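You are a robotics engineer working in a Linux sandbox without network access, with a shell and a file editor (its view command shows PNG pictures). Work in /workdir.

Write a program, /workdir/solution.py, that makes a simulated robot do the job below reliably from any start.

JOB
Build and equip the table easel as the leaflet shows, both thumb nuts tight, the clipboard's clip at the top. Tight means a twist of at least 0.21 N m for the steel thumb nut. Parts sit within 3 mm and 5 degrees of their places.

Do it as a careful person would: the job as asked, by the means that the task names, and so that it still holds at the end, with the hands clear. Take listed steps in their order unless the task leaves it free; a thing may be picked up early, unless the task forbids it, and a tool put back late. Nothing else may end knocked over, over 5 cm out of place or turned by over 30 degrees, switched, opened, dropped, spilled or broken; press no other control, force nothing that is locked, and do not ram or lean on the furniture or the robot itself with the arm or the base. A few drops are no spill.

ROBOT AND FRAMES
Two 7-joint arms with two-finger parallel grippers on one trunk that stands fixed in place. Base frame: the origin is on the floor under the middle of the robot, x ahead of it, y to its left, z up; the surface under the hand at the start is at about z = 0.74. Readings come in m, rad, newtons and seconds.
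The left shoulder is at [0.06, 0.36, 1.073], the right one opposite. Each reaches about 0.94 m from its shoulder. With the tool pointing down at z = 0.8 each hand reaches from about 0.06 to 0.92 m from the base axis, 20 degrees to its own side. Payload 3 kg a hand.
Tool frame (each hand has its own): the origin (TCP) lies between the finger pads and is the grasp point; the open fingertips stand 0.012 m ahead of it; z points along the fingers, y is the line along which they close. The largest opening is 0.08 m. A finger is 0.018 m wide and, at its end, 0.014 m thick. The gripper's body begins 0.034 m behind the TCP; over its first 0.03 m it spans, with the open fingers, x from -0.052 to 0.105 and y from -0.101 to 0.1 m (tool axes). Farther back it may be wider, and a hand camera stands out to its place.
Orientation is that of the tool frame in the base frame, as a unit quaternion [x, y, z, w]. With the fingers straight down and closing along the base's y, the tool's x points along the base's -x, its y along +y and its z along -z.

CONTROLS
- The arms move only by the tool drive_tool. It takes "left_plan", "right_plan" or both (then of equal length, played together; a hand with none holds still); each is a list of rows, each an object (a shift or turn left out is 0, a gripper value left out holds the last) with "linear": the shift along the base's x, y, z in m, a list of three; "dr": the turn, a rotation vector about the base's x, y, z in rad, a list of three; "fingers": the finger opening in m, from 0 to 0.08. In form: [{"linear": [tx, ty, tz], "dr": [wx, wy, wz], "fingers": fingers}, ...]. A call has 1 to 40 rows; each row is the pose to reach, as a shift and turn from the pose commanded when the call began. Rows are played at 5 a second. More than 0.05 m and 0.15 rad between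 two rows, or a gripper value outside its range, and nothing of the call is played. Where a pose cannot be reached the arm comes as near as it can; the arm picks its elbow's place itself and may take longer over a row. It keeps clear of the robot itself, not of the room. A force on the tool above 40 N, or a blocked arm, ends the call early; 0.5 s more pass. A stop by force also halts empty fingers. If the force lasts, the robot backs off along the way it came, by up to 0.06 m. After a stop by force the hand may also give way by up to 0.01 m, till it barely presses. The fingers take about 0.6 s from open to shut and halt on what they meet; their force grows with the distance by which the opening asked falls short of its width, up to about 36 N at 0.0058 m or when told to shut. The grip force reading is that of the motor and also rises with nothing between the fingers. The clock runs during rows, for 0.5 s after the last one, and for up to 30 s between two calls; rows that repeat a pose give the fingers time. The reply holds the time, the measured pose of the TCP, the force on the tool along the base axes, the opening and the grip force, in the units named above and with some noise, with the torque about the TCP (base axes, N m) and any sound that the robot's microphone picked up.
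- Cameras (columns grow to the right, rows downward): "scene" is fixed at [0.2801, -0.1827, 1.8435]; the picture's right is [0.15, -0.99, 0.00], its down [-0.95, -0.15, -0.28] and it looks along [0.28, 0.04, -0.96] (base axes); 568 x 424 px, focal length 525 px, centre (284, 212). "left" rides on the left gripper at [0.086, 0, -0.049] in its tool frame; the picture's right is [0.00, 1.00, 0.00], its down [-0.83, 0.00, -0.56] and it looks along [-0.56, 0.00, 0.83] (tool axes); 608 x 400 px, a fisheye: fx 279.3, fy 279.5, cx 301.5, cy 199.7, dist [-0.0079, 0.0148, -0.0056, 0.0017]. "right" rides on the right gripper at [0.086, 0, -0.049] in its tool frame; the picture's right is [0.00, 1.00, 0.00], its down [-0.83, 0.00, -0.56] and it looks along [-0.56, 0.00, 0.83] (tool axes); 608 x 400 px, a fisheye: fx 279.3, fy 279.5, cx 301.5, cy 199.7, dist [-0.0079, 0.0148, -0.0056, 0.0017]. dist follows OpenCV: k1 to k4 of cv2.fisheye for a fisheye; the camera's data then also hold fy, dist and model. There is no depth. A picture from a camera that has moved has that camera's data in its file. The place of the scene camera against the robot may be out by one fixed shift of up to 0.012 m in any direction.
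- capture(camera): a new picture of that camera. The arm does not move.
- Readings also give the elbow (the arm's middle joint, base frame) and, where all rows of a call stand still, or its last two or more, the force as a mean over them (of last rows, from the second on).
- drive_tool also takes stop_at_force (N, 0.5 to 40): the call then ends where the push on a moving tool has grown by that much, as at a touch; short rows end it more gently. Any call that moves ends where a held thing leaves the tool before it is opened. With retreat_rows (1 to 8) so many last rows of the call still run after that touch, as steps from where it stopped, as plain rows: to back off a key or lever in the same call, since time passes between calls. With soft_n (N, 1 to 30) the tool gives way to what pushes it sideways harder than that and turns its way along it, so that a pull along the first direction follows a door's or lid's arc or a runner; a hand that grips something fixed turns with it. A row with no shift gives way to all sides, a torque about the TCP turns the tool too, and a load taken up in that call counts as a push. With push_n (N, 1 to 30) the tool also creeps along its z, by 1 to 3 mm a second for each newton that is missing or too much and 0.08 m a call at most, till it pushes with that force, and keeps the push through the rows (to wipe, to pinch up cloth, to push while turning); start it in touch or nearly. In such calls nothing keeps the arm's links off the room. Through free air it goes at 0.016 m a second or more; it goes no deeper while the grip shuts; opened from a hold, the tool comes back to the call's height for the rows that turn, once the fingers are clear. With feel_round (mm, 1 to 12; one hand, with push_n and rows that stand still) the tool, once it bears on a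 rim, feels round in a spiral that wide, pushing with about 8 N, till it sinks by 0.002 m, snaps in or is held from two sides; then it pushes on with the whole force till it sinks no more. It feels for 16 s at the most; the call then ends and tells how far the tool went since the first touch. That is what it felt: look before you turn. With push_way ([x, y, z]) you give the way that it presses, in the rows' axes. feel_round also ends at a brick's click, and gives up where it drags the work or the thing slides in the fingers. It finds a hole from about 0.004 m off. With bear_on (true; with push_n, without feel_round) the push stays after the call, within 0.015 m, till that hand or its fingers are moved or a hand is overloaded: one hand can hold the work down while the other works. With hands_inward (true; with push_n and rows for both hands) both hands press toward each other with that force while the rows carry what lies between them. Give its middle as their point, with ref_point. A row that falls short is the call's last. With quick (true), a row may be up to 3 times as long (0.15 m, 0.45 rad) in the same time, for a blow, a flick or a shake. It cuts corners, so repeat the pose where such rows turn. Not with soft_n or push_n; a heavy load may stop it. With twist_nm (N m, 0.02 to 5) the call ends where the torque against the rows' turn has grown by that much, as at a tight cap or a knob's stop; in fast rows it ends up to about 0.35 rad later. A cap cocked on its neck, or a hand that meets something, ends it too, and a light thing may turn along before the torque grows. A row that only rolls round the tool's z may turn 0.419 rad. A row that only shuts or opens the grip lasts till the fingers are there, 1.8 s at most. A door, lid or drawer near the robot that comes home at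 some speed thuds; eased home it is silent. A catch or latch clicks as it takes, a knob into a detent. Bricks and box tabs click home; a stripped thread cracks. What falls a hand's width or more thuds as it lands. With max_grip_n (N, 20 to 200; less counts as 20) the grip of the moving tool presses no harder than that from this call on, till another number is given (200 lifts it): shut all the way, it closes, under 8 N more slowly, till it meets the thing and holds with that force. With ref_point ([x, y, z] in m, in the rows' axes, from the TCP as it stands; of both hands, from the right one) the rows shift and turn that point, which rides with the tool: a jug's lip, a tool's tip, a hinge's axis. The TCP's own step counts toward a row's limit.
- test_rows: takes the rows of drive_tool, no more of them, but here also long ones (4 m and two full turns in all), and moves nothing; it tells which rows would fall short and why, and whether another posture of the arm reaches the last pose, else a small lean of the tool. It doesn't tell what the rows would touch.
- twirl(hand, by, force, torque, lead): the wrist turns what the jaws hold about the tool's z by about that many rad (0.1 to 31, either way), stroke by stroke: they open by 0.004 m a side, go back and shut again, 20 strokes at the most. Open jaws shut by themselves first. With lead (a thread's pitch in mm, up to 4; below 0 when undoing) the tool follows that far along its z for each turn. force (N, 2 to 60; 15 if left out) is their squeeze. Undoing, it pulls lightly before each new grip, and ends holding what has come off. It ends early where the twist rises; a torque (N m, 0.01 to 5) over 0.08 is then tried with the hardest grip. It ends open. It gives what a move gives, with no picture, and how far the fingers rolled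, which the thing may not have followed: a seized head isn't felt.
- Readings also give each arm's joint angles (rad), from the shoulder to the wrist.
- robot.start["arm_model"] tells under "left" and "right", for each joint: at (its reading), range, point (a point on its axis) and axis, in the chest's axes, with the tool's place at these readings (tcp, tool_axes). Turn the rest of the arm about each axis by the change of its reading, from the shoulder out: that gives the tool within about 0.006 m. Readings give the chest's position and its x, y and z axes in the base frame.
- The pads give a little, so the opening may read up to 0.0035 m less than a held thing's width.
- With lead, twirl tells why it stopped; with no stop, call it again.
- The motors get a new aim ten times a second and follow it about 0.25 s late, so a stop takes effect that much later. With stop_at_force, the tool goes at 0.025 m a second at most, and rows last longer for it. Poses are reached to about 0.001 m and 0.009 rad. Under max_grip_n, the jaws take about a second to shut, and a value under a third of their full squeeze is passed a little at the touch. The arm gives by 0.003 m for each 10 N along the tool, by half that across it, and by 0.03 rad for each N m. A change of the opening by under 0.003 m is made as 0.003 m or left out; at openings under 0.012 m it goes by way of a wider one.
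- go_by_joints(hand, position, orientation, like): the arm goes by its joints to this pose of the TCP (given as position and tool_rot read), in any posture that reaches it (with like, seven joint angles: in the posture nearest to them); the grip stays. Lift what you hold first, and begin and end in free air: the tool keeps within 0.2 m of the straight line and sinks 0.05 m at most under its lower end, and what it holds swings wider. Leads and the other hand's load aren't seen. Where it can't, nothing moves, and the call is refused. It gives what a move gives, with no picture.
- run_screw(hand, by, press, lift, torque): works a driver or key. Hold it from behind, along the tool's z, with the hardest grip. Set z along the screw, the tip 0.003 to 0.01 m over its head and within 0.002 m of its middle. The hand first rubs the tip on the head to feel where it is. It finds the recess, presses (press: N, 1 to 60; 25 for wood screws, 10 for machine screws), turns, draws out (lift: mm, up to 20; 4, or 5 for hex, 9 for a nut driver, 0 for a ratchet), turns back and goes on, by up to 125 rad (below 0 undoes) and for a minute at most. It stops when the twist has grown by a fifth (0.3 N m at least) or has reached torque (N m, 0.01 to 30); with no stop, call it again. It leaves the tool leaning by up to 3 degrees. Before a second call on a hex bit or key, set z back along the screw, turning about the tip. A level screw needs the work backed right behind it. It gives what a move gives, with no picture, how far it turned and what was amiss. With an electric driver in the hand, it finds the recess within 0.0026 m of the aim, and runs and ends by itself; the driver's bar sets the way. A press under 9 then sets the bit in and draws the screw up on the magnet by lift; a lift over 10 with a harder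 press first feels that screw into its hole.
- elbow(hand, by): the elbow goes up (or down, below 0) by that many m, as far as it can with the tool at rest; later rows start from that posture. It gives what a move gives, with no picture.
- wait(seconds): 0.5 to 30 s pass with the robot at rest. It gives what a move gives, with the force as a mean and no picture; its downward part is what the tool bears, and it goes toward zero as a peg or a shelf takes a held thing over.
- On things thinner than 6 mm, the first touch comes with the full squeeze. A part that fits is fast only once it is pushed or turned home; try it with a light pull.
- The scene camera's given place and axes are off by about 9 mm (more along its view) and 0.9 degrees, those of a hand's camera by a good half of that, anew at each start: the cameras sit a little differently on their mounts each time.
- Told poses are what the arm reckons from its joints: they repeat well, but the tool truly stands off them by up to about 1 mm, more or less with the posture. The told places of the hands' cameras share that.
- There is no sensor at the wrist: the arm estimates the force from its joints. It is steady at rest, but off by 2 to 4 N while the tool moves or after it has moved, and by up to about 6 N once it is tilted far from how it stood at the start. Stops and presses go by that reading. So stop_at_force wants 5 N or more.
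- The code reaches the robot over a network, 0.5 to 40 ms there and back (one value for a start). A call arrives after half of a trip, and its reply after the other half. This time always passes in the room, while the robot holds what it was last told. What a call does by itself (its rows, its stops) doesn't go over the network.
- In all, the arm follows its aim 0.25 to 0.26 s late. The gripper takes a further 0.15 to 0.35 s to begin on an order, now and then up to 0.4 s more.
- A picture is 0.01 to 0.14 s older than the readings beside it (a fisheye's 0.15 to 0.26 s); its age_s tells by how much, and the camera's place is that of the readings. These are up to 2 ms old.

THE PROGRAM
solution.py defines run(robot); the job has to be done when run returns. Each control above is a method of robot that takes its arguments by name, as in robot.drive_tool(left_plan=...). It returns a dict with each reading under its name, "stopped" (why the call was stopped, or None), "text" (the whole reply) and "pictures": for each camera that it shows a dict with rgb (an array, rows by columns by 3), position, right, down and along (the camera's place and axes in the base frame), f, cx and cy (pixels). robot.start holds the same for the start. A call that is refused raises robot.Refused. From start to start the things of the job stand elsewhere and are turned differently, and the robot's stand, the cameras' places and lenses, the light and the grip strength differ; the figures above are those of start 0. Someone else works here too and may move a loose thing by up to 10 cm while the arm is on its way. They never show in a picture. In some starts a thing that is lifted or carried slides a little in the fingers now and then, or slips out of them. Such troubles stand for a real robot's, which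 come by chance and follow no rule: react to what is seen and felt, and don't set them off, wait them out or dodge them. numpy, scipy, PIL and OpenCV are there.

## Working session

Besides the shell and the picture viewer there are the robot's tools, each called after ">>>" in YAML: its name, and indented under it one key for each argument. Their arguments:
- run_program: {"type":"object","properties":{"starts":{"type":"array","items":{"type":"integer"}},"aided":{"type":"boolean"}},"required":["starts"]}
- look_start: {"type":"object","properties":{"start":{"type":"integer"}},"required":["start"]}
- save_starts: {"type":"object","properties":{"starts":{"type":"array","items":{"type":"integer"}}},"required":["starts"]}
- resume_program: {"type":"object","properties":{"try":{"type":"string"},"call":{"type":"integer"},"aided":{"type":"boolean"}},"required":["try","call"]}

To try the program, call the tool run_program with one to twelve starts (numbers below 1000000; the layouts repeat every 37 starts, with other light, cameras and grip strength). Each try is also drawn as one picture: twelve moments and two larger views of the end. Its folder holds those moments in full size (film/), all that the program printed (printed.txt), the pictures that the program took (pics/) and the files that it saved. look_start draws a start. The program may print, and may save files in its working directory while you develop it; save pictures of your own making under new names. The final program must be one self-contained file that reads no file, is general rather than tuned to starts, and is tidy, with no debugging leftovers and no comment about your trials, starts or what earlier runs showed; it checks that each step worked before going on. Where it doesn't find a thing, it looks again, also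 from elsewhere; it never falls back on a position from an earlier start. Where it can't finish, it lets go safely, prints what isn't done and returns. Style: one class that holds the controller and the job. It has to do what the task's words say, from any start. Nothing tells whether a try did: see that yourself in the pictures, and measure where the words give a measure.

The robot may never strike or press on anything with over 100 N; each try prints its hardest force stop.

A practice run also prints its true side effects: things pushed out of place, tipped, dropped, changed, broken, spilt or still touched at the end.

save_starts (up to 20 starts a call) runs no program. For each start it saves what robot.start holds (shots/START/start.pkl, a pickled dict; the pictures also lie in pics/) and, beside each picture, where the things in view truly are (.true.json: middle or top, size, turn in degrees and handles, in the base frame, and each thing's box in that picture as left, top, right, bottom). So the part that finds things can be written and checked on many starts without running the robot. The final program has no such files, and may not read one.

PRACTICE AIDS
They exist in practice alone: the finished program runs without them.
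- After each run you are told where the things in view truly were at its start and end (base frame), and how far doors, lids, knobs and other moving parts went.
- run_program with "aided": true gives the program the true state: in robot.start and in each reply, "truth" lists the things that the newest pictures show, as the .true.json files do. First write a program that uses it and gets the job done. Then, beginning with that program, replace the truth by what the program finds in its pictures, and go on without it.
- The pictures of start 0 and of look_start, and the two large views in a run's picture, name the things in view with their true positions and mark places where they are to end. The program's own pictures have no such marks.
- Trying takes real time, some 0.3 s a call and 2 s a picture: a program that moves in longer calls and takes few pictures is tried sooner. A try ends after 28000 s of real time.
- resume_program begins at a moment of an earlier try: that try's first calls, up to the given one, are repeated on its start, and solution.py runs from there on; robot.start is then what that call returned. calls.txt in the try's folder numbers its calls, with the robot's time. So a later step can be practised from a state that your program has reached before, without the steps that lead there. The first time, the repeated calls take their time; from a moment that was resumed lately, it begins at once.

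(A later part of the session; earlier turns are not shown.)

```bash
cd /workdir; cat src/f_handle.py
```

```text
    # ------------------------------------------------------------ planning

    def jaws_for(self, arm, T, width, solids):
        """The widest useful opening with which the hand can come in to a grip, or None."""
        if all(leeway(arm, T @ shift(z=-back), width + 4 * MM, solids) >= 0 for back in (0, 0.012, 0.03)):
            for spare in (16 * MM, 10 * MM, 6 * MM):
                if all(leeway(arm, T @ shift(z=-back), width + spare, solids) >= 0 for back in (0, 0.012, 0.03)):
                    return width + spare
            return width + 4 * MM
        return None

    def plan(self, thing, goal, start=None, arms=None, without=()):
        """The easiest way for one hand to take a thing and set it down at a goal, or None.

        With a start the thing is taken as lying there.  If it is in a hand, that grip is kept.
        A peg is held so that the camera looks down on its hole.
        """
        holder = next((arm for arm in self.arms if arm.load is thing and start is None), None)
        table = [Record(T=inv(thing.in_hand), width=holder.opening, cost=0)] if holder else GRIPS[thing.kind]
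        if thing.kind == "peg" and goal[2, 2] > 0.9:
            table = [grip for grip in table if apply(grip.T, CAMERA)[2] > 25 * MM]
        if not table:
            return None
        poses = np.array([thing.T if start is None else start] + [goal @ S for S in alike(thing.kind)])
        tools = shift(z=1.5 * MM if holder else 0) @ poses[:, None] @ np.array([grip.T for grip in table])
        slant = np.arccos(-tools[..., 2, 2].clip(-1, 1))
        solids, options, known = self.solids(thing, *without), [], {}
        for arm in [holder] if holder else arms or self.arms:
            effort = strain(arm, tools) + strain(arm, shift(z=0.04) @ tools) + np.where(slant < 69 * DEG, 0.5 * slant ** 2, np.inf)
            total = effort[1:] + (0.1 * norm(tools[1:] - tools[0], axis=(2, 3)) if holder else effort[0])
            total += np.array([grip.cost for grip in table]) + 0.1 * arm.parked
            options += [(total[i, g], arm, i + 1, g) for i, g in np.argwhere(np.isfinite(total))]

        def jaws(arm, i, g):
            key = arm.name, (tools[i, g].round(5) + 0.0).tobytes()
            if key not in known:
                around = solids + moved(poses[i], SHAPES[thing.kind].solids) * (not holder)
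                known[key] = self.jaws_for(arm, tools[i, g], table[g].width, around)
            return known[key]

        for cost, arm, i, g in sorted(options, key=lambda option: option[0]):
            opening = holder.opening if holder else jaws(arm, 0, g)
            if opening and jaws(arm, i, g):
                return Record(cost=cost, thing=thing, arm=arm, grip=table[g], goal=poses[i], jaws=opening, release=jaws(arm, i, g))
        return None

    # ------------------------------------------------------------ measuring

    def in_view(self, *without):
        """All that can hide something from a camera."""
        held = [arm.load for arm in self.arms if arm.load and not any(arm.load is thing for thing in without)]
        return self.solids(*without) + [s for thing in held for s in moved(thing.T, SHAPES[thing.kind].solids)]

    def mounted(self, *names):
        """The parts that are in their joints: all, or those of the joints named."""
        return [thing for thing in self.things if thing.joint and (not names or thing.joint.name in names)]

    def doubt_all(self):
        """Marks for a check all parts that merely lie on the easel and aren't covered by the clipboard."""
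        covered = ("middle slat", "top slat") if self.mounted("clipboard") else ()
        self.doubted = [thing for thing in self.mounted() if thing.joint.hosts and thing.joint.name not in covered]

    def set_plate(self, T):
        self.plate = T
        for thing in self.things:
            if thing.seat is not None:
                thing.T = T @ thing.seat

    def measure_easel(self, view, span=0.015):
        """Corrects the pose of the plate with all that is on it, if the view shows enough of them.

        If it has been pushed it is looked for within the span.
        """
        parts = self.mounted()
        easel = joined((np.eye(4), PLATE), *((thing.seat, SHAPES[thing.kind]) for thing in parts))
        others = [s for s in self.in_view(*parts) if min(norm(s.middle - apply(self.plate, own.middle)) for own in PLATE.solids) > 1e-6]
        if len(visible_edges(view, easel, self.plate, others)) < 120:
            return
        flat, spread = shift(z=self.stand[2, 3] - self.plate[2, 3]) @ levelled(self.plate), (2, 2, 0.8, 0.2, 0.2, 0.7)
        found = fit([view], easel, self.plate, spread, others, (6, 4, 2.5, 1.5), prior=flat)
        if found.support < 0.62:
            pivot = view.tool[:3, 3] if span < 0.02 else flat[:3, 3]
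            poses = [about(pivot, turn(z=a)) @ flat for a in steps(10 + 100 * span, 1) * DEG]
            poses = search([view], easel, poses, grid(*[steps(span, max(1.5 * MM, span / 24))] * 2, [0]), others, 2)
            found = max(found, best_fit([view], easel, poses, spread, others, (5, 3, 2, 1.5)), key=lambda result: result.support)
        self.trace("easel", view, easel, found, self.plate, others)
        if found.support < 0.43:
            self.astray.append(view.T[:3, 2])
            raise RuntimeError("the easel isn't seen where it was")
        if self.plate_offset(found.T) > 0.015:
            self.doubt_all()
        self.astray = []
        self.set_plate(found.T)

    def measure_load(self, arm, view):
        """Corrects the pose of a held part.

        It is taken to sit fast, else to have sunk between the pads, unless many of its edges plainly say otherwise.
        """
        thing = arm.load
        model, others, loose = joined((thing.in_hand, SHAPES[thing.kind])), self.in_view(thing), (2, 0.5, 1, 0.5, 3, 0.5)
        found = fit([view], model, arm.tool, (0.6, 0.15, 0.12, 0.25, 0.35, 0.3), others, (4, 2.5, 1.5))
        down = grid([0], [0], np.arange(-0.012, 0, 0.0005))
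        anywhere = grid(steps(0.016, 0.001), [0], np.arange(-0.004, 0.016, 0.001)) @ arm.tool[:3, :3].T
        doubtful = found.support < 0.8 or norm((found.T - arm.tool)[:3, 3]) > 0.9 * MM
        for angles, shifts, spread, reach in (([0], down, (0.5, 0.15, 0.6, 0.25, 0.5, 0.3), 3), ([0], np.zeros((1, 3)), loose, 6),
                                              (steps(30, 3) * DEG, anywhere, loose, 3)):
            if doubtful and (found.misses >= 10 or found.support < 0.5):
                poses = search([view], model, [arm.tool @ turn(y=a) for a in angles], shifts, others, keep=5)
                slid = best_fit([view], model, poses, spread, others, (reach, 4, 2.5, 1.5))
                found = slid if slid.support > found.support + 0.06 and slid.count > max(found.count, 12) else found
        self.trace("load", view, model, found, arm.tool, others)
        if found.support < 0.5:
            raise RuntimeError(f"the {thing.kind} isn't seen in the hand")
        thing.T = found.T @ thing.in_hand
        thing.in_hand = inv(arm.tool) @ thing.T

    def measure_thing(self, thing, views, spread=(3, 3, 0.7, 0.7, 0.7, 2), reaches=(6, 4, 2.5, 1.5), least=0.6):
        """Corrects the pose of a thing.  Tells whether it was seen."""
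        found = fit(views, SHAPES[thing.kind], thing.T, spread, self.in_view(thing), reaches)
        self.trace(thing.kind, views[0], SHAPES[thing.kind], found, thing.T, self.in_view(thing))
        if found.support > least:
            thing.T = found.T
        return found.support > least

    def check_place(self, thing, arm):
        """Makes sure that a loose thing lies where it is thought to be; else it counts as lost."""
        if not self.measure_thing(thing, [self.look(arm)]):
            self.forget(thing)
            raise RuntimeError(f"the {thing.kind} isn't where it was")
        self.lay(thing, thing.T)

    def seat_of(self, joint, like=None):
        """Where a joint's part belongs, given where its hosts are; of the equal poses the one most like that given."""
        seat = self.plate @ joint.seat
        hosts = self.mounted(*joint.hosts) if joint.hosts else []
        if hosts:
            offsets, pins = [], []
            for host in hosts:
                nominal = min((self.plate @ host.joint.seat @ S for S in alike(host.kind)), key=lambda T: norm(T - host.T))
                pins.append((0, host.joint.seat[1, 3], 0))
                offsets.append(apply(inv(seat) @ host.T @ inv(nominal) @ seat, pins[-1]) - pins[-1])
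            yaw = (offsets[-1][0] - offsets[0][0]) / (pins[0][1] - pins[-1][1]) if len(hosts) > 1 else 0
            seat = seat @ pose(np.mean(offsets, 0)) @ turn(z=yaw)
        if like is not None and joint.kind in ROUND:
            return seat @ turn(z=yaw_of(inv(seat) @ like))
        return seat if like is None else min((seat @ S for S in alike(joint.kind)), key=lambda T: norm(T - like))

    def measure_seat(self, joint, view):
        """Corrects the poses of the easel and of the parts that carry a joint."""
        self.measure_easel(view)
        for host in self.mounted(*joint.hosts) if joint.hosts else []:
            if self.measure_thing(host, [view], (0.6, 0.6, 0.3, 0.5, 0.2, 0.3), (4, 2.5, 1.5), 0.48):
                host.seat = inv(self.plate) @ host.T
            elif joint.kind == "peg":
                self.doubted.append(host)
                raise RuntimeError(f"the {host.joint.name} isn't seen in its place")

    def measure_joint(self, joint, arm):
        """Measures the held part and, unless that hides it, its seat in the same picture.  Gives the seat."""
        view = self.look(arm)
        if joint.kind != "clipboard":
            self.measure_seat(joint, view)
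        self.measure_load(arm, view)
        return self.seat_of(joint, arm.load.T)

    def misfit(self, thing, joint):
        """How far a part is from its seat, as a share of what is allowed."""
        error = untwist(inv(self.seat_of(joint, thing.T)) @ thing.T)
        self.trace("sits", error)
        if joint.kind == "nut":
            error[2] = max(0, error[2] - 3.5 * MM) if error[2] > 0 else min(0, error[2] + joint.seat[2, 3] - NUT_SEAT)
        return max(norm(error[:3]) / (2.4 * MM), norm(error[3:]) / (4 * DEG))

    def sits_well(self, thing, joint, views):
        """Whether the views show a part in its joint."""
        spread = (1, 1, 1, 1, 1, 1) if len(views) == 1 else (2, 2, 2, 3, 3, 2)
        return self.measure_thing(thing, views, spread) and self.misfit(thing, joint) < 1

    def verify(self, thing, joint, views):
        """Checks that a part is in its joint, with up to two closer looks; else it counts as lost, with all that it carries."""
        expected = thing.T
        for looks in range(3):
            if views and self.sits_well(thing, joint, views):
                seat = inv(self.plate) @ self.seat_of(joint, thing.T)
                thing.joint, thing.seat = joint, thing.seat if joint.name in self.tight else seat
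                return self.set_plate(self.plate)
            if looks < 2:
                thing.T, reach = expected, 0.16 if thing.kind in ROUND else 0.24
                views = [self.look_at(apply(expected, middle_of(thing.kind)), reach, unlike=[view.T[:3, 2] for view in views])] + views[:looks]
                self.measure_easel(views[0])
        for other in [thing] + [other for other in self.mounted() if joint.name in other.joint.hosts]:
            self.forget(other)
        raise RuntimeError(f"the {joint.name} doesn't sit in its place")

    def trace(self, *items):
        pass

    # ------------------------------------------------------------ handling

    def creep(self, arm, goal, force=6, stride=1.5 * MM):
        """Goes slowly to a pose.  Tells whether something stopped the hand."""
        return bool(self.go(arm, goal, stride=stride, rest=2, stop_at_force=force))

    def pick(self, plan):
        arm, grip, thing = plan.arm, plan.grip, plan.thing
        self.travel(arm, thing.T @ grip.T @ shift(z=-0.035), plan.jaws)
        self.check_place(thing, arm)
        goal = thing.T @ grip.T
        self.go(arm, goal @ shift(z=-0.028), rest=1)
        if self.creep(arm, goal, 8, 5 * MM) and norm((arm.tool - goal)[:3, 3]) > 2 * MM:
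            self.go(arm, arm.tool @ shift(z=-0.035), stride=0.012)
            self.forget(thing)
            raise RuntimeError(f"the hand met something at the {thing.kind}")
        self.set_fingers(arm, 0, max_grip_n=grip.force)
        if not -4.5 * MM < arm.opening - grip.width < 3 * MM:
            self.release(arm, plan.jaws)
            self.forget(thing)
            raise RuntimeError(f"the {thing.kind} wasn't caught")
        thing.in_hand = inv(arm.tool) @ thing.T
        thing.in_hand[1, 3] = inv(grip.T)[1, 3]
        arm.load, thing.seat, thing.width, thing.tries = thing, None, arm.opening, 0
        out = thing.T[:3, 2] if thing.T[2, 2] > 0.9 else UP
        self.go(arm, pose(0.018 * out) @ arm.tool, stride=6 * MM, rest=3)
        self.measure_load(arm, self.look(arm))

    def aim(self, arm, goal):
        """The tool's pose that puts its load at a goal."""
        return goal @ inv(arm.load.in_hand)

    def release(self, arm, opening):
        arm.load = None
        self.set_fingers(arm, opening)
        self.go(arm, arm.tool @ shift(z=-0.035), stride=0.012, rest=3)

    def set_down(self, plan):
        """Takes a thing to a free spot.  If it is let go at a tilt it has to be found anew."""
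        arm, thing = plan.arm, plan.thing
        if not arm.load:
            self.pick(plan)
            plan = self.plan(thing, plan.goal) or plan
        self.travel(arm, self.aim(arm, shift(z=0.016) @ plan.goal))
        self.measure_load(arm, self.look(arm))
        self.go(arm, self.aim(arm, shift(z=0.008) @ plan.goal), stride=5 * MM, rest=1)
        self.creep(arm, self.aim(arm, shift(z=-0.5 * MM) @ plan.goal))
        self.release(arm, plan.release)
        self.lay(thing, plan.goal)
        if plan.goal[2, 2] < 0.99:
            self.forget(thing)
        else:
            self.check_place(thing, arm)

    def hover(self, joint, arm, above):
        """Brings the held part to a pose given in its seat's frame, measuring both anew after each move.  Gives the seat."""
        for _ in range(5):
            seat = self.measure_joint(joint, arm)
            error = untwist(inv(seat @ above) @ arm.load.T)
            self.trace("error", error)
            if norm(error[:2]) < 0.55 * MM and norm(error[3:]) < 0.7 * DEG and -1.5 * MM < error[2] < 4 * MM:
                break
            if norm(error[3:]) > 5 * DEG and not self.plan(arm.load, seat):
                raise RuntimeError(f"the {joint.kind} has turned in the fingers")
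            self.go(arm, self.aim(arm, seat @ above), stride=5 * MM, rest=3)
        return seat

    def press_in(self, joint, arm, seat):
        """Lowers the held part into its seat; where it catches on the rim it is felt in."""
        for force in (6, 9):
            self.creep(arm, self.aim(arm, seat @ shift(z=-MM)), force)
            self.trace("after", untwist(inv(seat) @ arm.load.T), arm.force)
            if (inv(seat) @ arm.load.T)[2, 3] < 1.8 * MM:
                return
        self.drive(arm, [arm.tool] * 2, push_n=8, push_way=(-seat[:3, 2]).tolist(), feel_round=3)
        self.trace("felt", untwist(inv(seat) @ arm.load.T), self.robot.last["text"][-300:], arm.force)

    def ease_in(self, joint, arm, seat):
        """Lowers a peg step by step, as the slat's free end bears no force.  Gives up as soon as the slat is seen to tip."""
        slat = self.mounted(*joint.hosts)[0]
        fulcrum = seat @ place(0, -np.sign(joint.seat[1, 3]) * 31, -1)
        model, supports = joined((inv(fulcrum) @ slat.T, SHAPES[slat.kind])), []
        for depth in np.array([-0.5, 0.7, 1.9, 3.1, 4.5, 6, 7.3, 8.4]) * MM:
            self.go(arm, self.aim(arm, seat @ shift(z=joint.entry - depth)), stride=1.5 * MM, rest=3)
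            view, others = self.look(arm), self.in_view(slat)
            found = best_fit([view], model, [fulcrum @ turn(x=a) for a in steps(3, 1.5) * DEG], (0.5, 0.5, 0.15, 2, 0.2, 0.3), others)
            self.trace("tip", view, model, found, fulcrum, others)
            self.trace("step", untwist(inv(seat) @ arm.load.T), arm.force)
            supports.append(found.support)
            if found.support < max(0.4, supports[0] - 0.22) or abs(untwist(inv(fulcrum) @ found.T)[3]) > 1.3 * DEG:
                self.go(arm, pose((depth + 4 * MM) * seat[:3, 2]) @ arm.tool, stride=MM, rest=3)
                return False
        return True

    def insert(self, joint, plan):
        """Puts the held part into its seat.

        Further tries with a peg are shifted along the line of sight, where the picture tells least.
        The clipboard comes down a little short of the lip and is slid against it.
        """
        arm, thing = plan.arm, plan.thing
        aside = shift(x=2.5 * MM if joint.kind == "clipboard" else 0)
        above = aside @ shift(z=joint.entry + 4 * MM)
        self.travel(arm, self.aim(arm, plan.goal @ above @ shift(z=3 * MM)))
        for offset in np.array([0, 0, 1, -1, 2, -2]) * MM:
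            seat = self.hover(joint, arm, above)
            if joint.kind == "peg":
                if self.ease_in(joint, arm, pose(offset * np.cross(arm.tool[:3, 1], -seat[:3, 2])) @ seat):
                    return seat
                continue
            self.press_in(joint, arm, seat @ aside)
            if joint.kind == "clipboard":
                self.go(arm, self.aim(arm, seat @ shift(x=-0.5 * MM)), stride=MM)
            seat = self.measure_joint(joint, arm)
            error = untwist(inv(seat) @ thing.T)
            self.trace("seated", error)
            if error[2] < (3.5 if joint.kind == "nut" else 2.2) * MM and norm(error[:2]) < 2.5 * MM and norm(error[3:]) < 3 * DEG:
                return seat
            self.go(arm, self.aim(arm, seat @ above @ shift(*error[:2], 2 * MM)), stride=4 * MM, rest=3)
        raise RuntimeError(f"the {joint.name} didn't go into its seat")

    def mount(self, joint, plan):
        """Puts a part into its joint and checks that it sits there."""
        arm, thing = plan.arm, plan.thing
        if not arm.load:
            if joint.kind == "clipboard":
                self.travel(arm, plan.goal @ plan.grip.T @ shift(z=-0.05), OPEN)
                view = self.look(arm)
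                self.measure_seat(joint, view)
                for part in self.mounted():
                    if part.joint.hosts:
                        self.verify(part, part.joint, [view])
            self.pick(plan)
            plan = self.plan(thing, self.seat_of(joint))
            if not plan:
                raise RuntimeError(f"the {thing.kind} doesn't lie well in the fingers")
        seat = self.insert(joint, plan)
        self.release(arm, plan.release)
        self.lay(thing, seat)
        views = [] if joint.kind == "clipboard" else [self.look(arm)]
        for view in views:
            self.measure_easel(view)
        self.verify(thing, joint, views)
        for slat in self.mounted(*joint.hosts) if joint.kind == "peg" else []:
            self.verify(slat, slat.joint, views)

    # ------------------------------------------------------------ the nuts

    def stroke(self, arm, axis, solids):
        """The best run of tool poses, in the frame of a nut on an axis, through which a hand can turn it clockwise."""
        best = None
        for lean in (0, 5, -5, 10, -10):
            tools = np.array([place(yaw=-a) @ shift(z=NUT_GRIP) @ turn(y=lean * DEG) @ DOWN for a in np.arange(0, 720, 7.5)])
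            effort = strain(arm, axis @ tools)
            able = [np.isfinite(e) and leeway(arm, axis @ T, 36 * MM, solids) >= -MM for e, T in zip(effort[:48], tools)] * 2
            for first in range(48):
                count = (able[first:first + 23] + [False]).index(False)
                if count >= 8:
                    cost = 30 / count + effort[first:first + count].mean() + (lean / 7) ** 2
                    if not best or cost < best.cost:
                        best = Record(cost=cost, arm=arm, tools=tools[first:first + count])
        return best

    def tighten(self, nut):
        """Runs a nut down its stud stroke by stroke.

        It is tight once it stands on its washer and three strokes in a row have at once met a twist well
        above the one asked for, with a harder one to follow, or once the pads have slipped round it for two turns.
        """
        stud = nut.joint.seat[:2, 3]
        plans = [self.stroke(arm, self.plate @ shift(*stud, NUT_SEAT), self.solids(nut)) for arm in self.arms]
        if not any(plans):
            raise RuntimeError(f"no hand can turn the {nut.joint.name}")
        plan = min(filter(None, plans), key=lambda plan: plan.cost)
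        arm, height, firm, slipped, axis = plan.arm, nut.seat[2, 3], 0, 0.0, None
        self.trace("stroke", arm.name, len(plan.tools), mm(plan.tools[0] @ DOWN))
        self.travel(arm, self.plate @ shift(*stud, height + 0.02) @ plan.tools[0], 36 * MM)
        for _ in range(70):
            view = self.look(arm)
            self.measure_easel(view)
            if not self.measure_thing(nut, [view], (0.3, 0.3, 0.7 if axis is not None else 2, 0.1, 0.1, 0), (5, 3, 2, 1.5)):
                self.release(arm, 36 * MM)
                self.doubted.append(nut)
                raise RuntimeError(f"the {nut.joint.name} isn't seen on its stud")
            height = np.clip((inv(self.plate) @ nut.T)[2, 3], NUT_SEAT, STUD_TOP * MM)
            nut.seat = shift(*stud, height)
            if height < NUT_SEAT + 1.5 * MM and (firm > 3 or slipped > 4 * np.pi):
                break
            if axis is None or norm(apply(self.plate, (*stud, 0))[:2] - axis[:2, 3]) > 2 * MM:
                axis = self.plate @ shift(*stud) if axis is None else pose(apply(self.plate, (*stud, 0)), axis[:3, :3])
                self.go(arm, axis @ shift(z=height) @ plan.tools[0], stride=5 * MM)
            self.set_fingers(arm, 0, max_grip_n=200)
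            start = heading_of(arm, arm.tool)
            rows = [axis @ shift(z=max(NUT_SEAT, height - 0.5 * MM) - 0.02 * i * PITCH) @ T for i, T in enumerate(plan.tools[1:])]
            stopped = self.drive(arm, rows[:7] if firm else rows, twist_nm=(0.3, 0.3, 0.42, 0.55)[firm % 4])
            turned = start - heading_of(arm, arm.tool)
            self.trace("turned", round(turned, 2), round(height / MM, 1), arm.moment[2], bool(stopped), firm, round(slipped, 1))
            firm = firm % 4 + 1 if firm == 3 or stopped and turned < 0.8 else 0
            slipped += turned * (height < NUT_SEAT + 0.7 * MM)
            self.drive(arm, [arm.tool] * 2, 36 * MM)
            nut.seat = shift(*stud, max(NUT_SEAT, height - PITCH * turned / (2 * np.pi)))
            self.go(arm, axis @ shift(z=nut.seat[2, 3]) @ plan.tools[0], rest=3)
        else:
            raise RuntimeError(f"the {nut.joint.name} didn't get tight")
        self.tight.add(nut.joint.name)
        self.go(arm, shift(z=0.03) @ arm.tool, stride=0.01, rest=3)
```

```bash
cd /workdir; cat src/e_control.py src/h_job.py
```

```text
# ---------------------------------------------------------------- the robot and its job

class EaselJob:
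    """Drives the robot, keeps track of the parts and builds the easel.

    A step that fails raises RuntimeError with the reason.
    """

    def __init__(self, robot):
        self.robot = robot
        start = robot.start
        self.arms = []
        for name, side in (("left", 1), ("right", -1)):
            shoulder = start["chest position"] + np.array(start["arm_model"][name]["point"][0]) @ start["chest axes"]
            self.arms.append(Record(name=name, side=side, shoulder=shoulder, load=None, parked=False))
        self.stand = self.plate = None
        self.things, self.lost, self.doubted, self.tight = [], [], [], set()
        self.searched, self.astray, self.restored = [], [], []
        self.ready = self.checked = False
        self.note(start)
        for arm in self.arms:
            arm.mount = inv(arm.tool) @ make_view(start["pictures"][arm.name]).T

    # ------------------------------------------------------------ moving

    def note(self, reply):
        for arm in self.arms:
            rotation = Rotation.from_quat(reply[arm.name + "_tool_rot"]).as_matrix()
            arm.tool = pose(reply[arm.name + "_position"], rotation)
            arm.opening = reply[arm.name + "_gripper_width"]
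            arm.force = np.array(reply[arm.name + "_wrist_force"])
            arm.moment = np.array(reply[arm.name + "_moment"])
            arm.joints = np.array(reply[arm.name + "_joint angles"])
            if arm.load:
                arm.load.T = arm.tool @ arm.load.in_hand
        if "thud" in reply.get("heard", ""):
            self.doubt_all()
        return reply

    def drive(self, arm, poses, fingers=None, **options):
        """Plays the poses as rows.  Gives the reason if the arm was stopped."""
        origin, arm.parked = arm.tool, False
        while poses:
            rows = []
            for T in poses[:40]:
                rotation = untwist(T @ inv(origin))[3:]
                if norm(rotation) > 2.9:
                    break
                rows.append({"linear": (T - origin)[:3, 3].tolist(), "dr": rotation.tolist()})
            if fingers is not None:
                rows[0]["fingers"] = float(np.clip(fingers, 0, OPEN))
            reply = self.note(self.robot.drive_tool(**{arm.name + "_plan": rows}, **options))
            origin, poses, fingers = poses[len(rows) - 1], poses[len(rows):], None
            if arm.load and ("left the tool" in str(reply["stopped"]) or arm.opening < arm.load.width - 4 * MM):
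                thing, arm.load = arm.load, None
                self.forget(thing)
                self.go(arm, shift(z=0.03) @ arm.tool, stride=0.01, fingers=thing.width + 0.01)
                raise RuntimeError(f"the {thing.kind} slipped out of the fingers")
            if reply["stopped"]:
                return reply["stopped"]
            if any("out of reach" in key for key in reply):
                return "out of reach"
        return None

    def go(self, arm, *goals, stride=0.04, rest=2, **options):
        """Goes through the goals in straight lines and comes to rest."""
        poses, start = [], arm.tool
        for goal in goals:
            poses += between(arm, start, goal, stride) + [goal]
            start = goal
        return self.drive(arm, poses + [start] * (rest - 1), **options)

    def set_fingers(self, arm, opening, **options):
        self.drive(arm, [arm.tool] * 3, opening, **options)

    def solids(self, *without):
        """All that stands in the way, but for the things named and those in the hands."""
        skip = {id(thing) for thing in (*without, *(arm.load for arm in self.arms))}
        placed = [s for thing in self.things if id(thing) not in skip for s in moved(thing.T, SHAPES[thing.kind].solids)]
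        return moved(self.stand, STAND.solids + [TABLE_TOP]) + moved(self.plate, PLATE.solids) + placed

    def gap(self, arm, T, opening, solids, limit=0.015):
        """What the hand and its load have to spare at a pose, up to a limit."""
        room = leeway(arm, T, opening, solids, limit)
        return min(room, distance(arm.load.kind, T @ arm.load.in_hand, solids, limit)) if arm.load else room

    def skim(self, arm, way, level, opening, solids):
        """The way between its two ends, raised to the level and over all that lies beneath; None if that isn't free or in reach."""
        flat, heights = [shift(z=-T[2, 3]) @ T for T in way], []

        def in_reach(efforts):
            able = np.isfinite(np.r_[strain(arm, way[0]), efforts])
            return len(able) == 1 or able[able.argmax():].all()

        if not in_reach(np.min([strain(arm, shift(z=level + rise) @ np.array(flat)) for rise in (0, 0.05, 0.1)], 0)[2:-2]):
            return None
        ends = [(T, self.gap(arm, T, opening, solids) - 0.5 * MM) for T in (way[0], way[-1])]

        def apart(T, end):
            return norm((T - end)[:3, 3]) + 0.1 * norm(untwist(T @ inv(end))[3:])

        def free(T, margin):
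            return self.gap(arm, T, opening, solids) >= min(margin, *(room + 0.1 * apart(T, end) for end, room in ends))

        for T in flat:
            low, high = level, level if free(shift(z=level) @ T, 13 * MM) else level + 0.192
            while high - low > 4 * MM:
                middle = (low + high) / 2
                low, high = (low, middle) if free(shift(z=middle) @ T, 13 * MM) else (middle, high)
            heights.append(high)
        heights[0], heights[-1] = max(heights[0], way[0][2, 3]), max(heights[-1], way[-1][2, 3])
        steps_apart = np.abs(np.subtract.outer(*[np.arange(len(way))] * 2))
        heights = np.max(np.array(heights) - 0.018 * np.maximum(steps_apart - 1, 0), 1)
        heights = np.minimum(np.maximum.accumulate(heights), np.maximum.accumulate(heights[::-1])[::-1])
        corners = [way[0]] + [shift(z=z) @ T for z, T in zip(heights, flat)] + [way[-1]]
        dense = [T for A, B in zip(corners, corners[1:]) if apart(A, B) > 1e-6 for T in between(arm, A, B, 0.012, 0.065)]
        inner = [T for T in dense if min(apart(T, end) for end, _ in ends) > 0.02]
        if in_reach([strain(arm, T) for T in inner]) and all(free(T, 3 * MM) for T in inner):
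            return dense or [way[-1]]
        return None

    def route(self, arm, goal, opening):
        """A free way to the goal: for an empty hand well above the table, for a load as low as can be."""
        solids, start = self.solids(), arm.tool
        lower, higher = sorted((start[2, 3], goal[2, 3]))
        span = norm((goal - start)[:2, 3])
        levels = [lower] if arm.load else [max(higher, min(self.stand[2, 3] + 0.1, higher + 0.2 * span)), lower]
        for back, swerve, level in grid((0, 0.04, 0.1, 0.2), (0, 0.5, -0.5), levels):
            found = []
            for share in (0.5, 0.9, 0.1) if arm.load and not swerve else (0.5,):
                middle = blend(arm, start, goal, 0.5, share)
                middle = about(middle[:3, 3], turn(z=swerve)) @ middle
                middle[:2, 3] += back * unit((arm.shoulder - middle[:3, 3])[:2])
                way = [start] + between(arm, start, middle, 0.012, 0.065) + between(arm, middle, goal, 0.012, 0.065)
                found.append(self.skim(arm, way, level, opening, solids))
            if any(found):
                return min(filter(None, found), key=lambda poses: sum(T[2, 3] - lower + 0.01 for T in poses))
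        raise RuntimeError(f"the {arm.name} hand has no free way")

    def travel(self, arm, goal, fingers=None):
        """Takes a hand to a pose round all that is known, once the other hand is out of its way."""
        for other in self.arms:
            if not other.parked and (other is not arm or abs(arm.joints[2]) > 1.4 and not arm.load):
                self.park(other)
        self.follow(arm, goal, fingers)

    def follow(self, arm, goal, fingers=None):
        """Goes along a free way, the slower the less room there is, as the arm cuts corners."""
        opening, solids = max(fingers or 0, arm.opening), self.solids()
        poses = [arm.tool] + self.route(arm, goal, opening)
        strides = [max(6 * MM, self.gap(arm, T, opening, solids, 0.025 if arm.load else 0.045)) for T in poses]
        stopped = self.drive(arm, paced(poses, strides) + [goal] * 3, fingers)
        if stopped:
            raise RuntimeError(f"the {arm.name} hand didn't arrive: {stopped}")

    def park(self, arm):
        """Takes a hand aside.  There its elbow, which drifts as the arm works, is set upright again."""
        aside = tool_pose((0.62, 0.53 * arm.side, 0.98), -UP, 0)
        self.follow(arm, aside)
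        if abs(arm.joints[2]) > 0.4 and not arm.load:
            with contextlib.suppress(self.robot.Refused):
                self.note(self.robot.go_by_joints(hand=arm.name, position=aside[:3, 3].tolist(), orientation=[0, 1, 0, 0],
                                                  like=[0.3 * arm.side, 0.25, 0, 2.0, 0, 0.9, 0.3 * arm.side]))
        arm.parked = True

    # ------------------------------------------------------------ looking

    def look(self, arm):
        view = make_view(self.robot.capture(camera=arm.name)["pictures"][arm.name])
        view.tool, view.T = arm.tool, arm.tool @ arm.mount
        view.blinds = moved(arm.tool, finger_solids(arm.opening) + [PALM])
        return view

    def viewpoint(self, arms, target, distance, steep=0.7, unlike=()):
        """An arm and a pose from which its camera sees the target, from above rather, and not along the ways given."""
        solids, options = self.solids(), []
        for arm in arms:
            ray = arm.mount[:3, 2] + 0.15 * arm.mount[:3, 1]
            turns = np.array([turn(z=heading) @ turn(y=lean) @ DOWN for heading, lean in grid(np.arange(0, 360, 30), steps(36, 12)) * DEG])
            ways = turns[:, :3, :3] @ unit(ray)
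            turns[:, :3, 3] = target - distance * ways - turns[:, :3, :3] @ arm.mount[:3, 3]
            cost = 2 * strain(arm, turns) + steep * np.arccos(-ways[:, 2].clip(-1, 1)) + np.arccos(-turns[:, 2, 2].clip(-1, 1))
            cost += 0.05 * norm(turns - arm.tool, axis=(1, 2)) + 0.3 * arm.parked + 3 * bool(arm.load)
            cost += sum(4 * np.maximum(0.7 - norm(ways - way, axis=1), 0) for way in unlike)
            options += [(c, arm, T) for c, T in zip(cost, turns) if np.isfinite(c)]
        for _, arm, T in sorted(options, key=lambda option: option[0]):
            blocked = hidden((T @ arm.mount)[:3, 3], target[None], [s for s in solids if clearance(target[None], [s]) > 3 * MM], 0)
            if not blocked[0] and self.gap(arm, T, OPEN, solids) > 8 * MM:
                return arm, T
        return None

    def look_at(self, target, distance, arms=None, **wishes):
        """A new view of the target; it comes from farther away if need be."""
        for extra in (0, 0.05, 0.12, 0.2):
            found = self.viewpoint(arms or self.arms, np.asarray(target), distance + extra, **wishes)
            if found:
                arm, T = found
                self.travel(arm, T, None if arm.load else OPEN)
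                return self.look(arm)
        raise RuntimeError("a place is out of the cameras' reach")

    def find_kit(self):
        """Finds the plate from above, then the cameras' true places on the hands."""
        kit = joined((np.eye(4), PLATE), *((T, SHAPES[kind]) for kind, T in RACKED))
        racked = kit.solids[len(PLATE.solids):]
        for x, y in ((0.46, 0.2), (0.54, 0.3), (0.42, 0.14)):
            views = []
            for arm in self.arms:
                self.go(arm, tool_pose((x, y * arm.side, 1.06), -UP, -0.25 * arm.side), rest=3, fingers=OPEN)
            for arm in self.arms:
                views.append(self.look(arm))
                self.find_fingertips(arm, views[-1])
            guess = plate_guess(views, 0.765)
            poses = search(views, kit, [guess @ turn(z=a) for a in steps(12, 1.5) * DEG], grid(*[steps(0.06, 0.005)] * 2, [0]), width=2)
            found = best_fit(views, kit, poses, (15, 15, 10, 0.3, 0.3, 2), reaches=(6, 4, 3, 2))
            if found.support > 0.45:
                break
        else:
            raise RuntimeError("the kit wasn't found")
        self.stand = self.plate = levelled(found.T)
        self.things = [Record(kind=kind, T=self.stand @ T, seat=None, joint=None) for kind, T in RACKED + [("leaflet", place(140, -70))]]
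        results, seen = [], []
        for arm, view in zip(self.arms, views):
            target = apply(self.plate, (-0.02, 0.04 * arm.side - 0.04, 0))
            shown = [view]
            for _ in range(2):
                shown.append(self.look_at(target, 0.24, [arm], unlike=[v.T[:3, 2] for v in shown[1:]]))
            results.append(calibrate(shown, self.plate, moved(self.plate, racked)))
            if results[-1].support < 0.6:
                raise RuntimeError(f"the {arm.name} camera couldn't be calibrated")
            arm.mount = results[-1].mount
            seen += shown
        change = levelled((results[0].T + results[1].T) / 2) @ inv(self.stand)
        self.stand = self.plate = change @ self.stand
        for thing in self.things:
            thing.T = change @ thing.T
        poses = [self.stand @ place(170, -70, 0, yaw) for yaw in steps(9, 1.5)]
        poses = search(seen, LEAFLET, poses, grid(steps(0.06, 0.004), steps(0.18, 0.004), [0]), self.solids(self.things[-1]), width=2)
        found = best_fit(seen, LEAFLET, poses, (10, 10, 0.5, 0.1, 0.3, 2), self.solids(self.things[-1]), (6, 4, 3, 2))
        if found.support > 0.5:
            self.things[-1].T = found.T
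        self.ready = True

    def find_fingertips(self, arm, view):
        """Shifts the camera on its mount so that the fingertips are where it sees them."""
        bare = Record(**{**vars(view), "blinds": []})
        poses = search([bare], FINGERTIPS, [arm.tool], grid(*[steps(0.021, 0.0015)] * 3), width=2)
        found = best_fit([bare], FINGERTIPS, poses, (3, 3, 3, 0.01, 0.01, 0.5))
        if found.support > 0.6:
            arm.mount = inv(found.T) @ view.T
            view.T = arm.tool @ arm.mount

    # ------------------------------------------------------------ finding loose parts

    def missing(self):
        wanted = [joint.kind for joint in JOINTS]
        return {kind for kind in wanted if wanted.count(kind) > sum(thing.kind == kind for thing in self.things)}

    def forget(self, thing):
        self.things = [other for other in self.things if other is not thing]
        self.doubted = [other for other in self.doubted if other is not thing]
        self.lost.append(thing)
        if thing.joint:
            self.tight.discard(thing.joint.name)

    def lay(self, thing, T):
        """Notes where a loose thing lies; on the plate it rides along.  A tilted round one gets a level y axis."""
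        if thing.kind in ROUND and abs(T[2, 2]) < 0.99:
            T = T @ turn(z=np.arctan2(T[2, 1], T[2, 0]))
        seat = inv(self.plate) @ T
        rides = clearance(apply(seat, middle_of(thing.kind))[None] * (1, 1, 0), PLATE.solids[:1]) < MM
        thing.T, thing.seat, thing.joint = T, seat if rides else None, None

    def adopt(self, kind, found, views):
        """Takes a fit for a missing part if it is sure or if a closer look bears it out."""
        def fits_in(T):
            others = [s for thing in self.things for s in moved(thing.T, SHAPES[thing.kind].solids)]
            middle = apply(T, middle_of(kind))
            return clearance(middle[None], others) > 2 * MM and clearance(middle[None], self.solids()) > -2 * MM

        if kind not in self.missing() or found.support < 0.55 or not fits_in(found.T):
            return
        spot = apply(found.T, middle_of(kind))
        views = showing(views, spot, self.solids())
        ways = [unit(spot - view.T[:3, 3]) for view in views]
        spread = max((angle_between(a, b) for a in ways for b in ways), default=0)
        if found.support < 0.88 or found.count < 30 or spread < 0.3 or found.T[2, 2] < 0.995:
            closer = []
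            for _ in range(2):
                closer.append(self.look_at(spot, 0.16 if kind in ROUND else 0.22, unlike=[view.T[:3, 2] for view in closer]))
                found = (identify(kind, spot, closer, self.solids(), span=8 * MM) if kind in ROUND
                         else fit(closer, SHAPES[kind], found.T, (4, 4, 4, 5, 5, 3), self.solids(), (6, 4, 3, 2, 1.5)))
                self.trace("closer " + kind, closer[0], SHAPES[kind], found, found.T, self.solids())
                if found.support < 0.55:
                    return
            if found.support < (0.64 if found.count > 80 else 0.7) or found.count < 20 or not fits_in(found.T):
                return
        self.trace("found", kind, mm(inv(self.stand) @ found.T), round(found.support, 2), round(found.count))
        self.things.append(Record(kind=kind))
        self.lay(self.things[-1], found.T)

    def spot_parts(self, views):
        """Adds the missing parts that the views show: first those that stand upright."""
        for thing in self.lost:
            if thing.kind in self.missing() - ROUND:
                near = sorted(views, key=lambda view: norm((view.T - thing.T)[:3, 3]))[:2]
                for found in sorted(trace_long_part(thing, near, self.solids()), key=lambda found: -found.support)[:4]:
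                    self.adopt(thing.kind, found, near)
        for may_tilt, least in ((False, 0.8), (True, 0.55)):
            solids, tried, fits = self.solids(), [], []
            patches = [patch for view in views for patch in strange_patches(view, solids, self.missing() & ROUND)]

            def close(patch, others, reach=15 * MM):
                return sum(other.kind == patch.kind and norm(other.spot - patch.spot) < reach for other in others)

            for patch in sorted(patches, key=lambda patch: patch.odds - 0.2 * close(patch, patches) + 0.5 * close(patch, self.searched)):
                if close(patch, tried, np.inf) < 14 and not close(patch, tried, 8 * MM):
                    tried.append(patch)
                    fits.append((patch.kind, identify(patch.kind, patch.spot, showing(views, patch.spot, solids), solids, may_tilt)))
            self.searched += tried * may_tilt
            for kind, found in sorted(fits, key=lambda item: -item[1].support * item[1].count / (item[1].count + 4))[:14]:
                if found.support > least and found.count > 12:
                    self.adopt(kind, found, views)

    def find_missing(self):
        """Looks where lost parts were last, then over the whole mat and beyond it."""
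        last = [apply(thing.T, middle_of(thing.kind)) for thing in self.lost]
        front = [(-120, -200), (-160, 0), (-150, 200), (-140, 400), (20, 277), (30, -230), (-150, -350)]
        wider = [(120, 420), (-120, 520), (100, 180), (-30, 0), (-210, 100), (-210, -100), (130, -200), (-120, -520), (60, -480)]
        for targets, distance in ((last, 0.2), (last, 0.28), (front, 0.26), (wider, 0.26), (front, 0.2)):
            views = []
            for target in targets if self.missing() else []:
                target = target if len(target) == 3 else apply(self.stand, np.array([*target, MAT]) * MM)
                target = np.r_[target[:2], max(self.stand[2, 3] + MAT * MM, floor_under(target, self.solids()))]
                views.append(self.look_at(target, distance))
            if views:
                self.spot_parts(views)
        if self.missing():
            raise RuntimeError("not found: " + ", ".join(sorted(self.missing())))
        self.lost, self.searched = [], []
    # ------------------------------------------------------------ the job

    def is_done(self, joint):
        return bool(self.mounted(joint.name)) and (joint.kind != "nut" or joint.name in self.tight)

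    def advance(self, joint):
        """Takes the next step toward a joint: the joint itself, or whatever it needs first."""
        while self.doubted and not any(arm.load for arm in self.arms):
            thing = self.doubted.pop()
            self.verify(thing, thing.joint, [])
        self.find_missing()
        things, seat = self.loose(joint.kind) or self.mounted(joint.name), self.seat_of(joint)
        held = [arm.load for arm in self.arms if arm.load]

        def servable():
            return self.plan(things[0], self.seat_of(joint), self.seat_of(joint), without=self.mounted(joint.name))

        def direct():
            return [plan for plan in (self.plan(thing, self.seat_of(joint)) for thing in things) if plan]

        if held:
            held[0].tries += 1
            plan = held[0].kind == joint.kind and held[0].tries < 3 and not self.doubted and self.plan(held[0], seat)
            return self.mount(joint, plan) if plan else self.put_away(held[0])
        for thing in self.loose(joint.kind):
            if norm((thing.T - seat)[:3, 3]) < 8 * MM and self.misfit(thing, joint) < 0.8:
                return self.verify(thing, joint, [])
        for thing in self.things if joint.hosts and joint.kind != "clipboard" else []:
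            if thing.kind == "clipboard" and thing.seat is not None:
                return self.put_away(thing)
        if joint.kind in ("slat", CUPS[0]) and self.restored.count(joint.kind) < 2 and self.plate_offset(self.stand) > 3 * MM:
            self.restored.append(joint.kind)
            return self.restore_plate()
        if self.rescue(joint):
            return None
        if joint.kind in ("bar", "washer", "nut") and self.overreach(joint, self.plate) > 0.705 or not servable():
            return self.bring_in_reach(joint, servable)
        if self.mounted(joint.name):
            return self.tighten(self.mounted(joint.name)[0])
        plans = direct()
        if plans:
            return self.mount(joint, min(plans, key=lambda plan: plan.cost))
        grippable = [thing for thing in things if self.plan(thing, thing.T)]
        if any(self.relay(thing, seat) for thing in grippable):
            return None
        if any(self.unblock(thing) for thing in things if not any(thing is other for other in grippable)):
            return None
        if not grippable and self.plate_offset(self.stand) > 0.02:
            return self.restore_plate()
        arms = [arm for arm in self.arms if any(self.plan(thing, thing.T, arms=[arm]) for thing in grippable)]
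        return self.bring_in_reach(joint, direct, arms)

    def put_away(self, thing):
        """Sets a thing down anywhere free."""
        if not self.shelve(thing, self.arms, lambda spot: True):
            raise RuntimeError(f"there is no place for the {thing.kind}")

    def recover(self):
        """After a failed step: notes what has left the fingers, draws the hands back and looks for the plate if it has gone."""
        for arm in self.arms:
            if not arm.parked:
                self.drive(arm, [arm.tool] * 3)
                if arm.load:
                    try:
                        self.measure_load(arm, self.look(arm))
                    except RuntimeError:
                        self.put_away(arm.load)
                cramped = self.gap(arm, arm.tool, arm.opening, self.solids()) < 4 * MM
                if (self.astray or cramped) and (arm.tool - self.stand)[2, 3] < 0.17:
                    self.go(arm, shift(z=0.07 if self.astray else 0.03) @ arm.tool, stride=8 * MM)
        if self.astray:
            self.measure_easel(self.look_at(apply(self.plate, (0, -0.04, 0)), 0.3, unlike=self.astray[1:]), 0.1)

    def persist(self, step, finished, patience=10):
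        """Repeats a step till it has done its work, recovering from each failure."""
        failures = 0
        for _ in range(5 * patience):
            if finished():
                return
            try:
                if failures:
                    self.recover()
                step()
            except (RuntimeError, self.robot.Refused) as trouble:
                print("trouble:", trouble)
                failures += 1
                if failures >= patience:
                    break
        raise RuntimeError("a step failed too often")

    def inspect(self):
        """Looks at the finished easel and checks the parts that lie in the open."""
        views = []
        for target in ((0.02, -0.13, 0.03), (-0.02, 0.02, 0.08)):
            views.insert(0, self.look_at(apply(self.plate, target), 0.22, unlike=[view.T[:3, 2] for view in views]))
            self.measure_easel(views[0])
        for thing in self.mounted():
            if thing.kind in ("peg", "clipboard", "tape", *CUPS):
                self.verify(thing, thing.joint, showing(views, apply(thing.T, middle_of(thing.kind)), self.solids(thing)))
        self.checked = True

    def next_joint(self):
        return next((joint for joint in JOINTS if not self.is_done(joint)), None)

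    def finish(self):
        """Lets go of whatever is held and takes both hands away."""
        for arm in self.arms:
            for step in (self.recover, lambda: arm.load and self.put_away(arm.load), lambda: self.park(arm)):
                try:
                    step()
                except (RuntimeError, self.robot.Refused) as trouble:
                    print("trouble:", trouble)

    def run(self):
        try:
            self.persist(self.find_kit, lambda: self.ready, 3)
            for _ in range(len(JOINTS) + 16):
                joint = self.next_joint()
                if joint:
                    self.persist(lambda: self.advance(joint), lambda: self.next_joint() is not joint)
                    self.trace("DONE", joint.name)
                else:
                    self.persist(self.inspect, lambda: self.checked or self.next_joint(), 3)
        except (RuntimeError, self.robot.Refused) as trouble:
            print("giving up:", trouble)
        if self.ready:
            self.finish()
        undone = [joint.name for joint in JOINTS if not self.is_done(joint)]
        print("not done: " + ", ".join(undone) if undone else "The easel is built and equipped.")


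def run(robot):
    EaselJob(robot).run()
```

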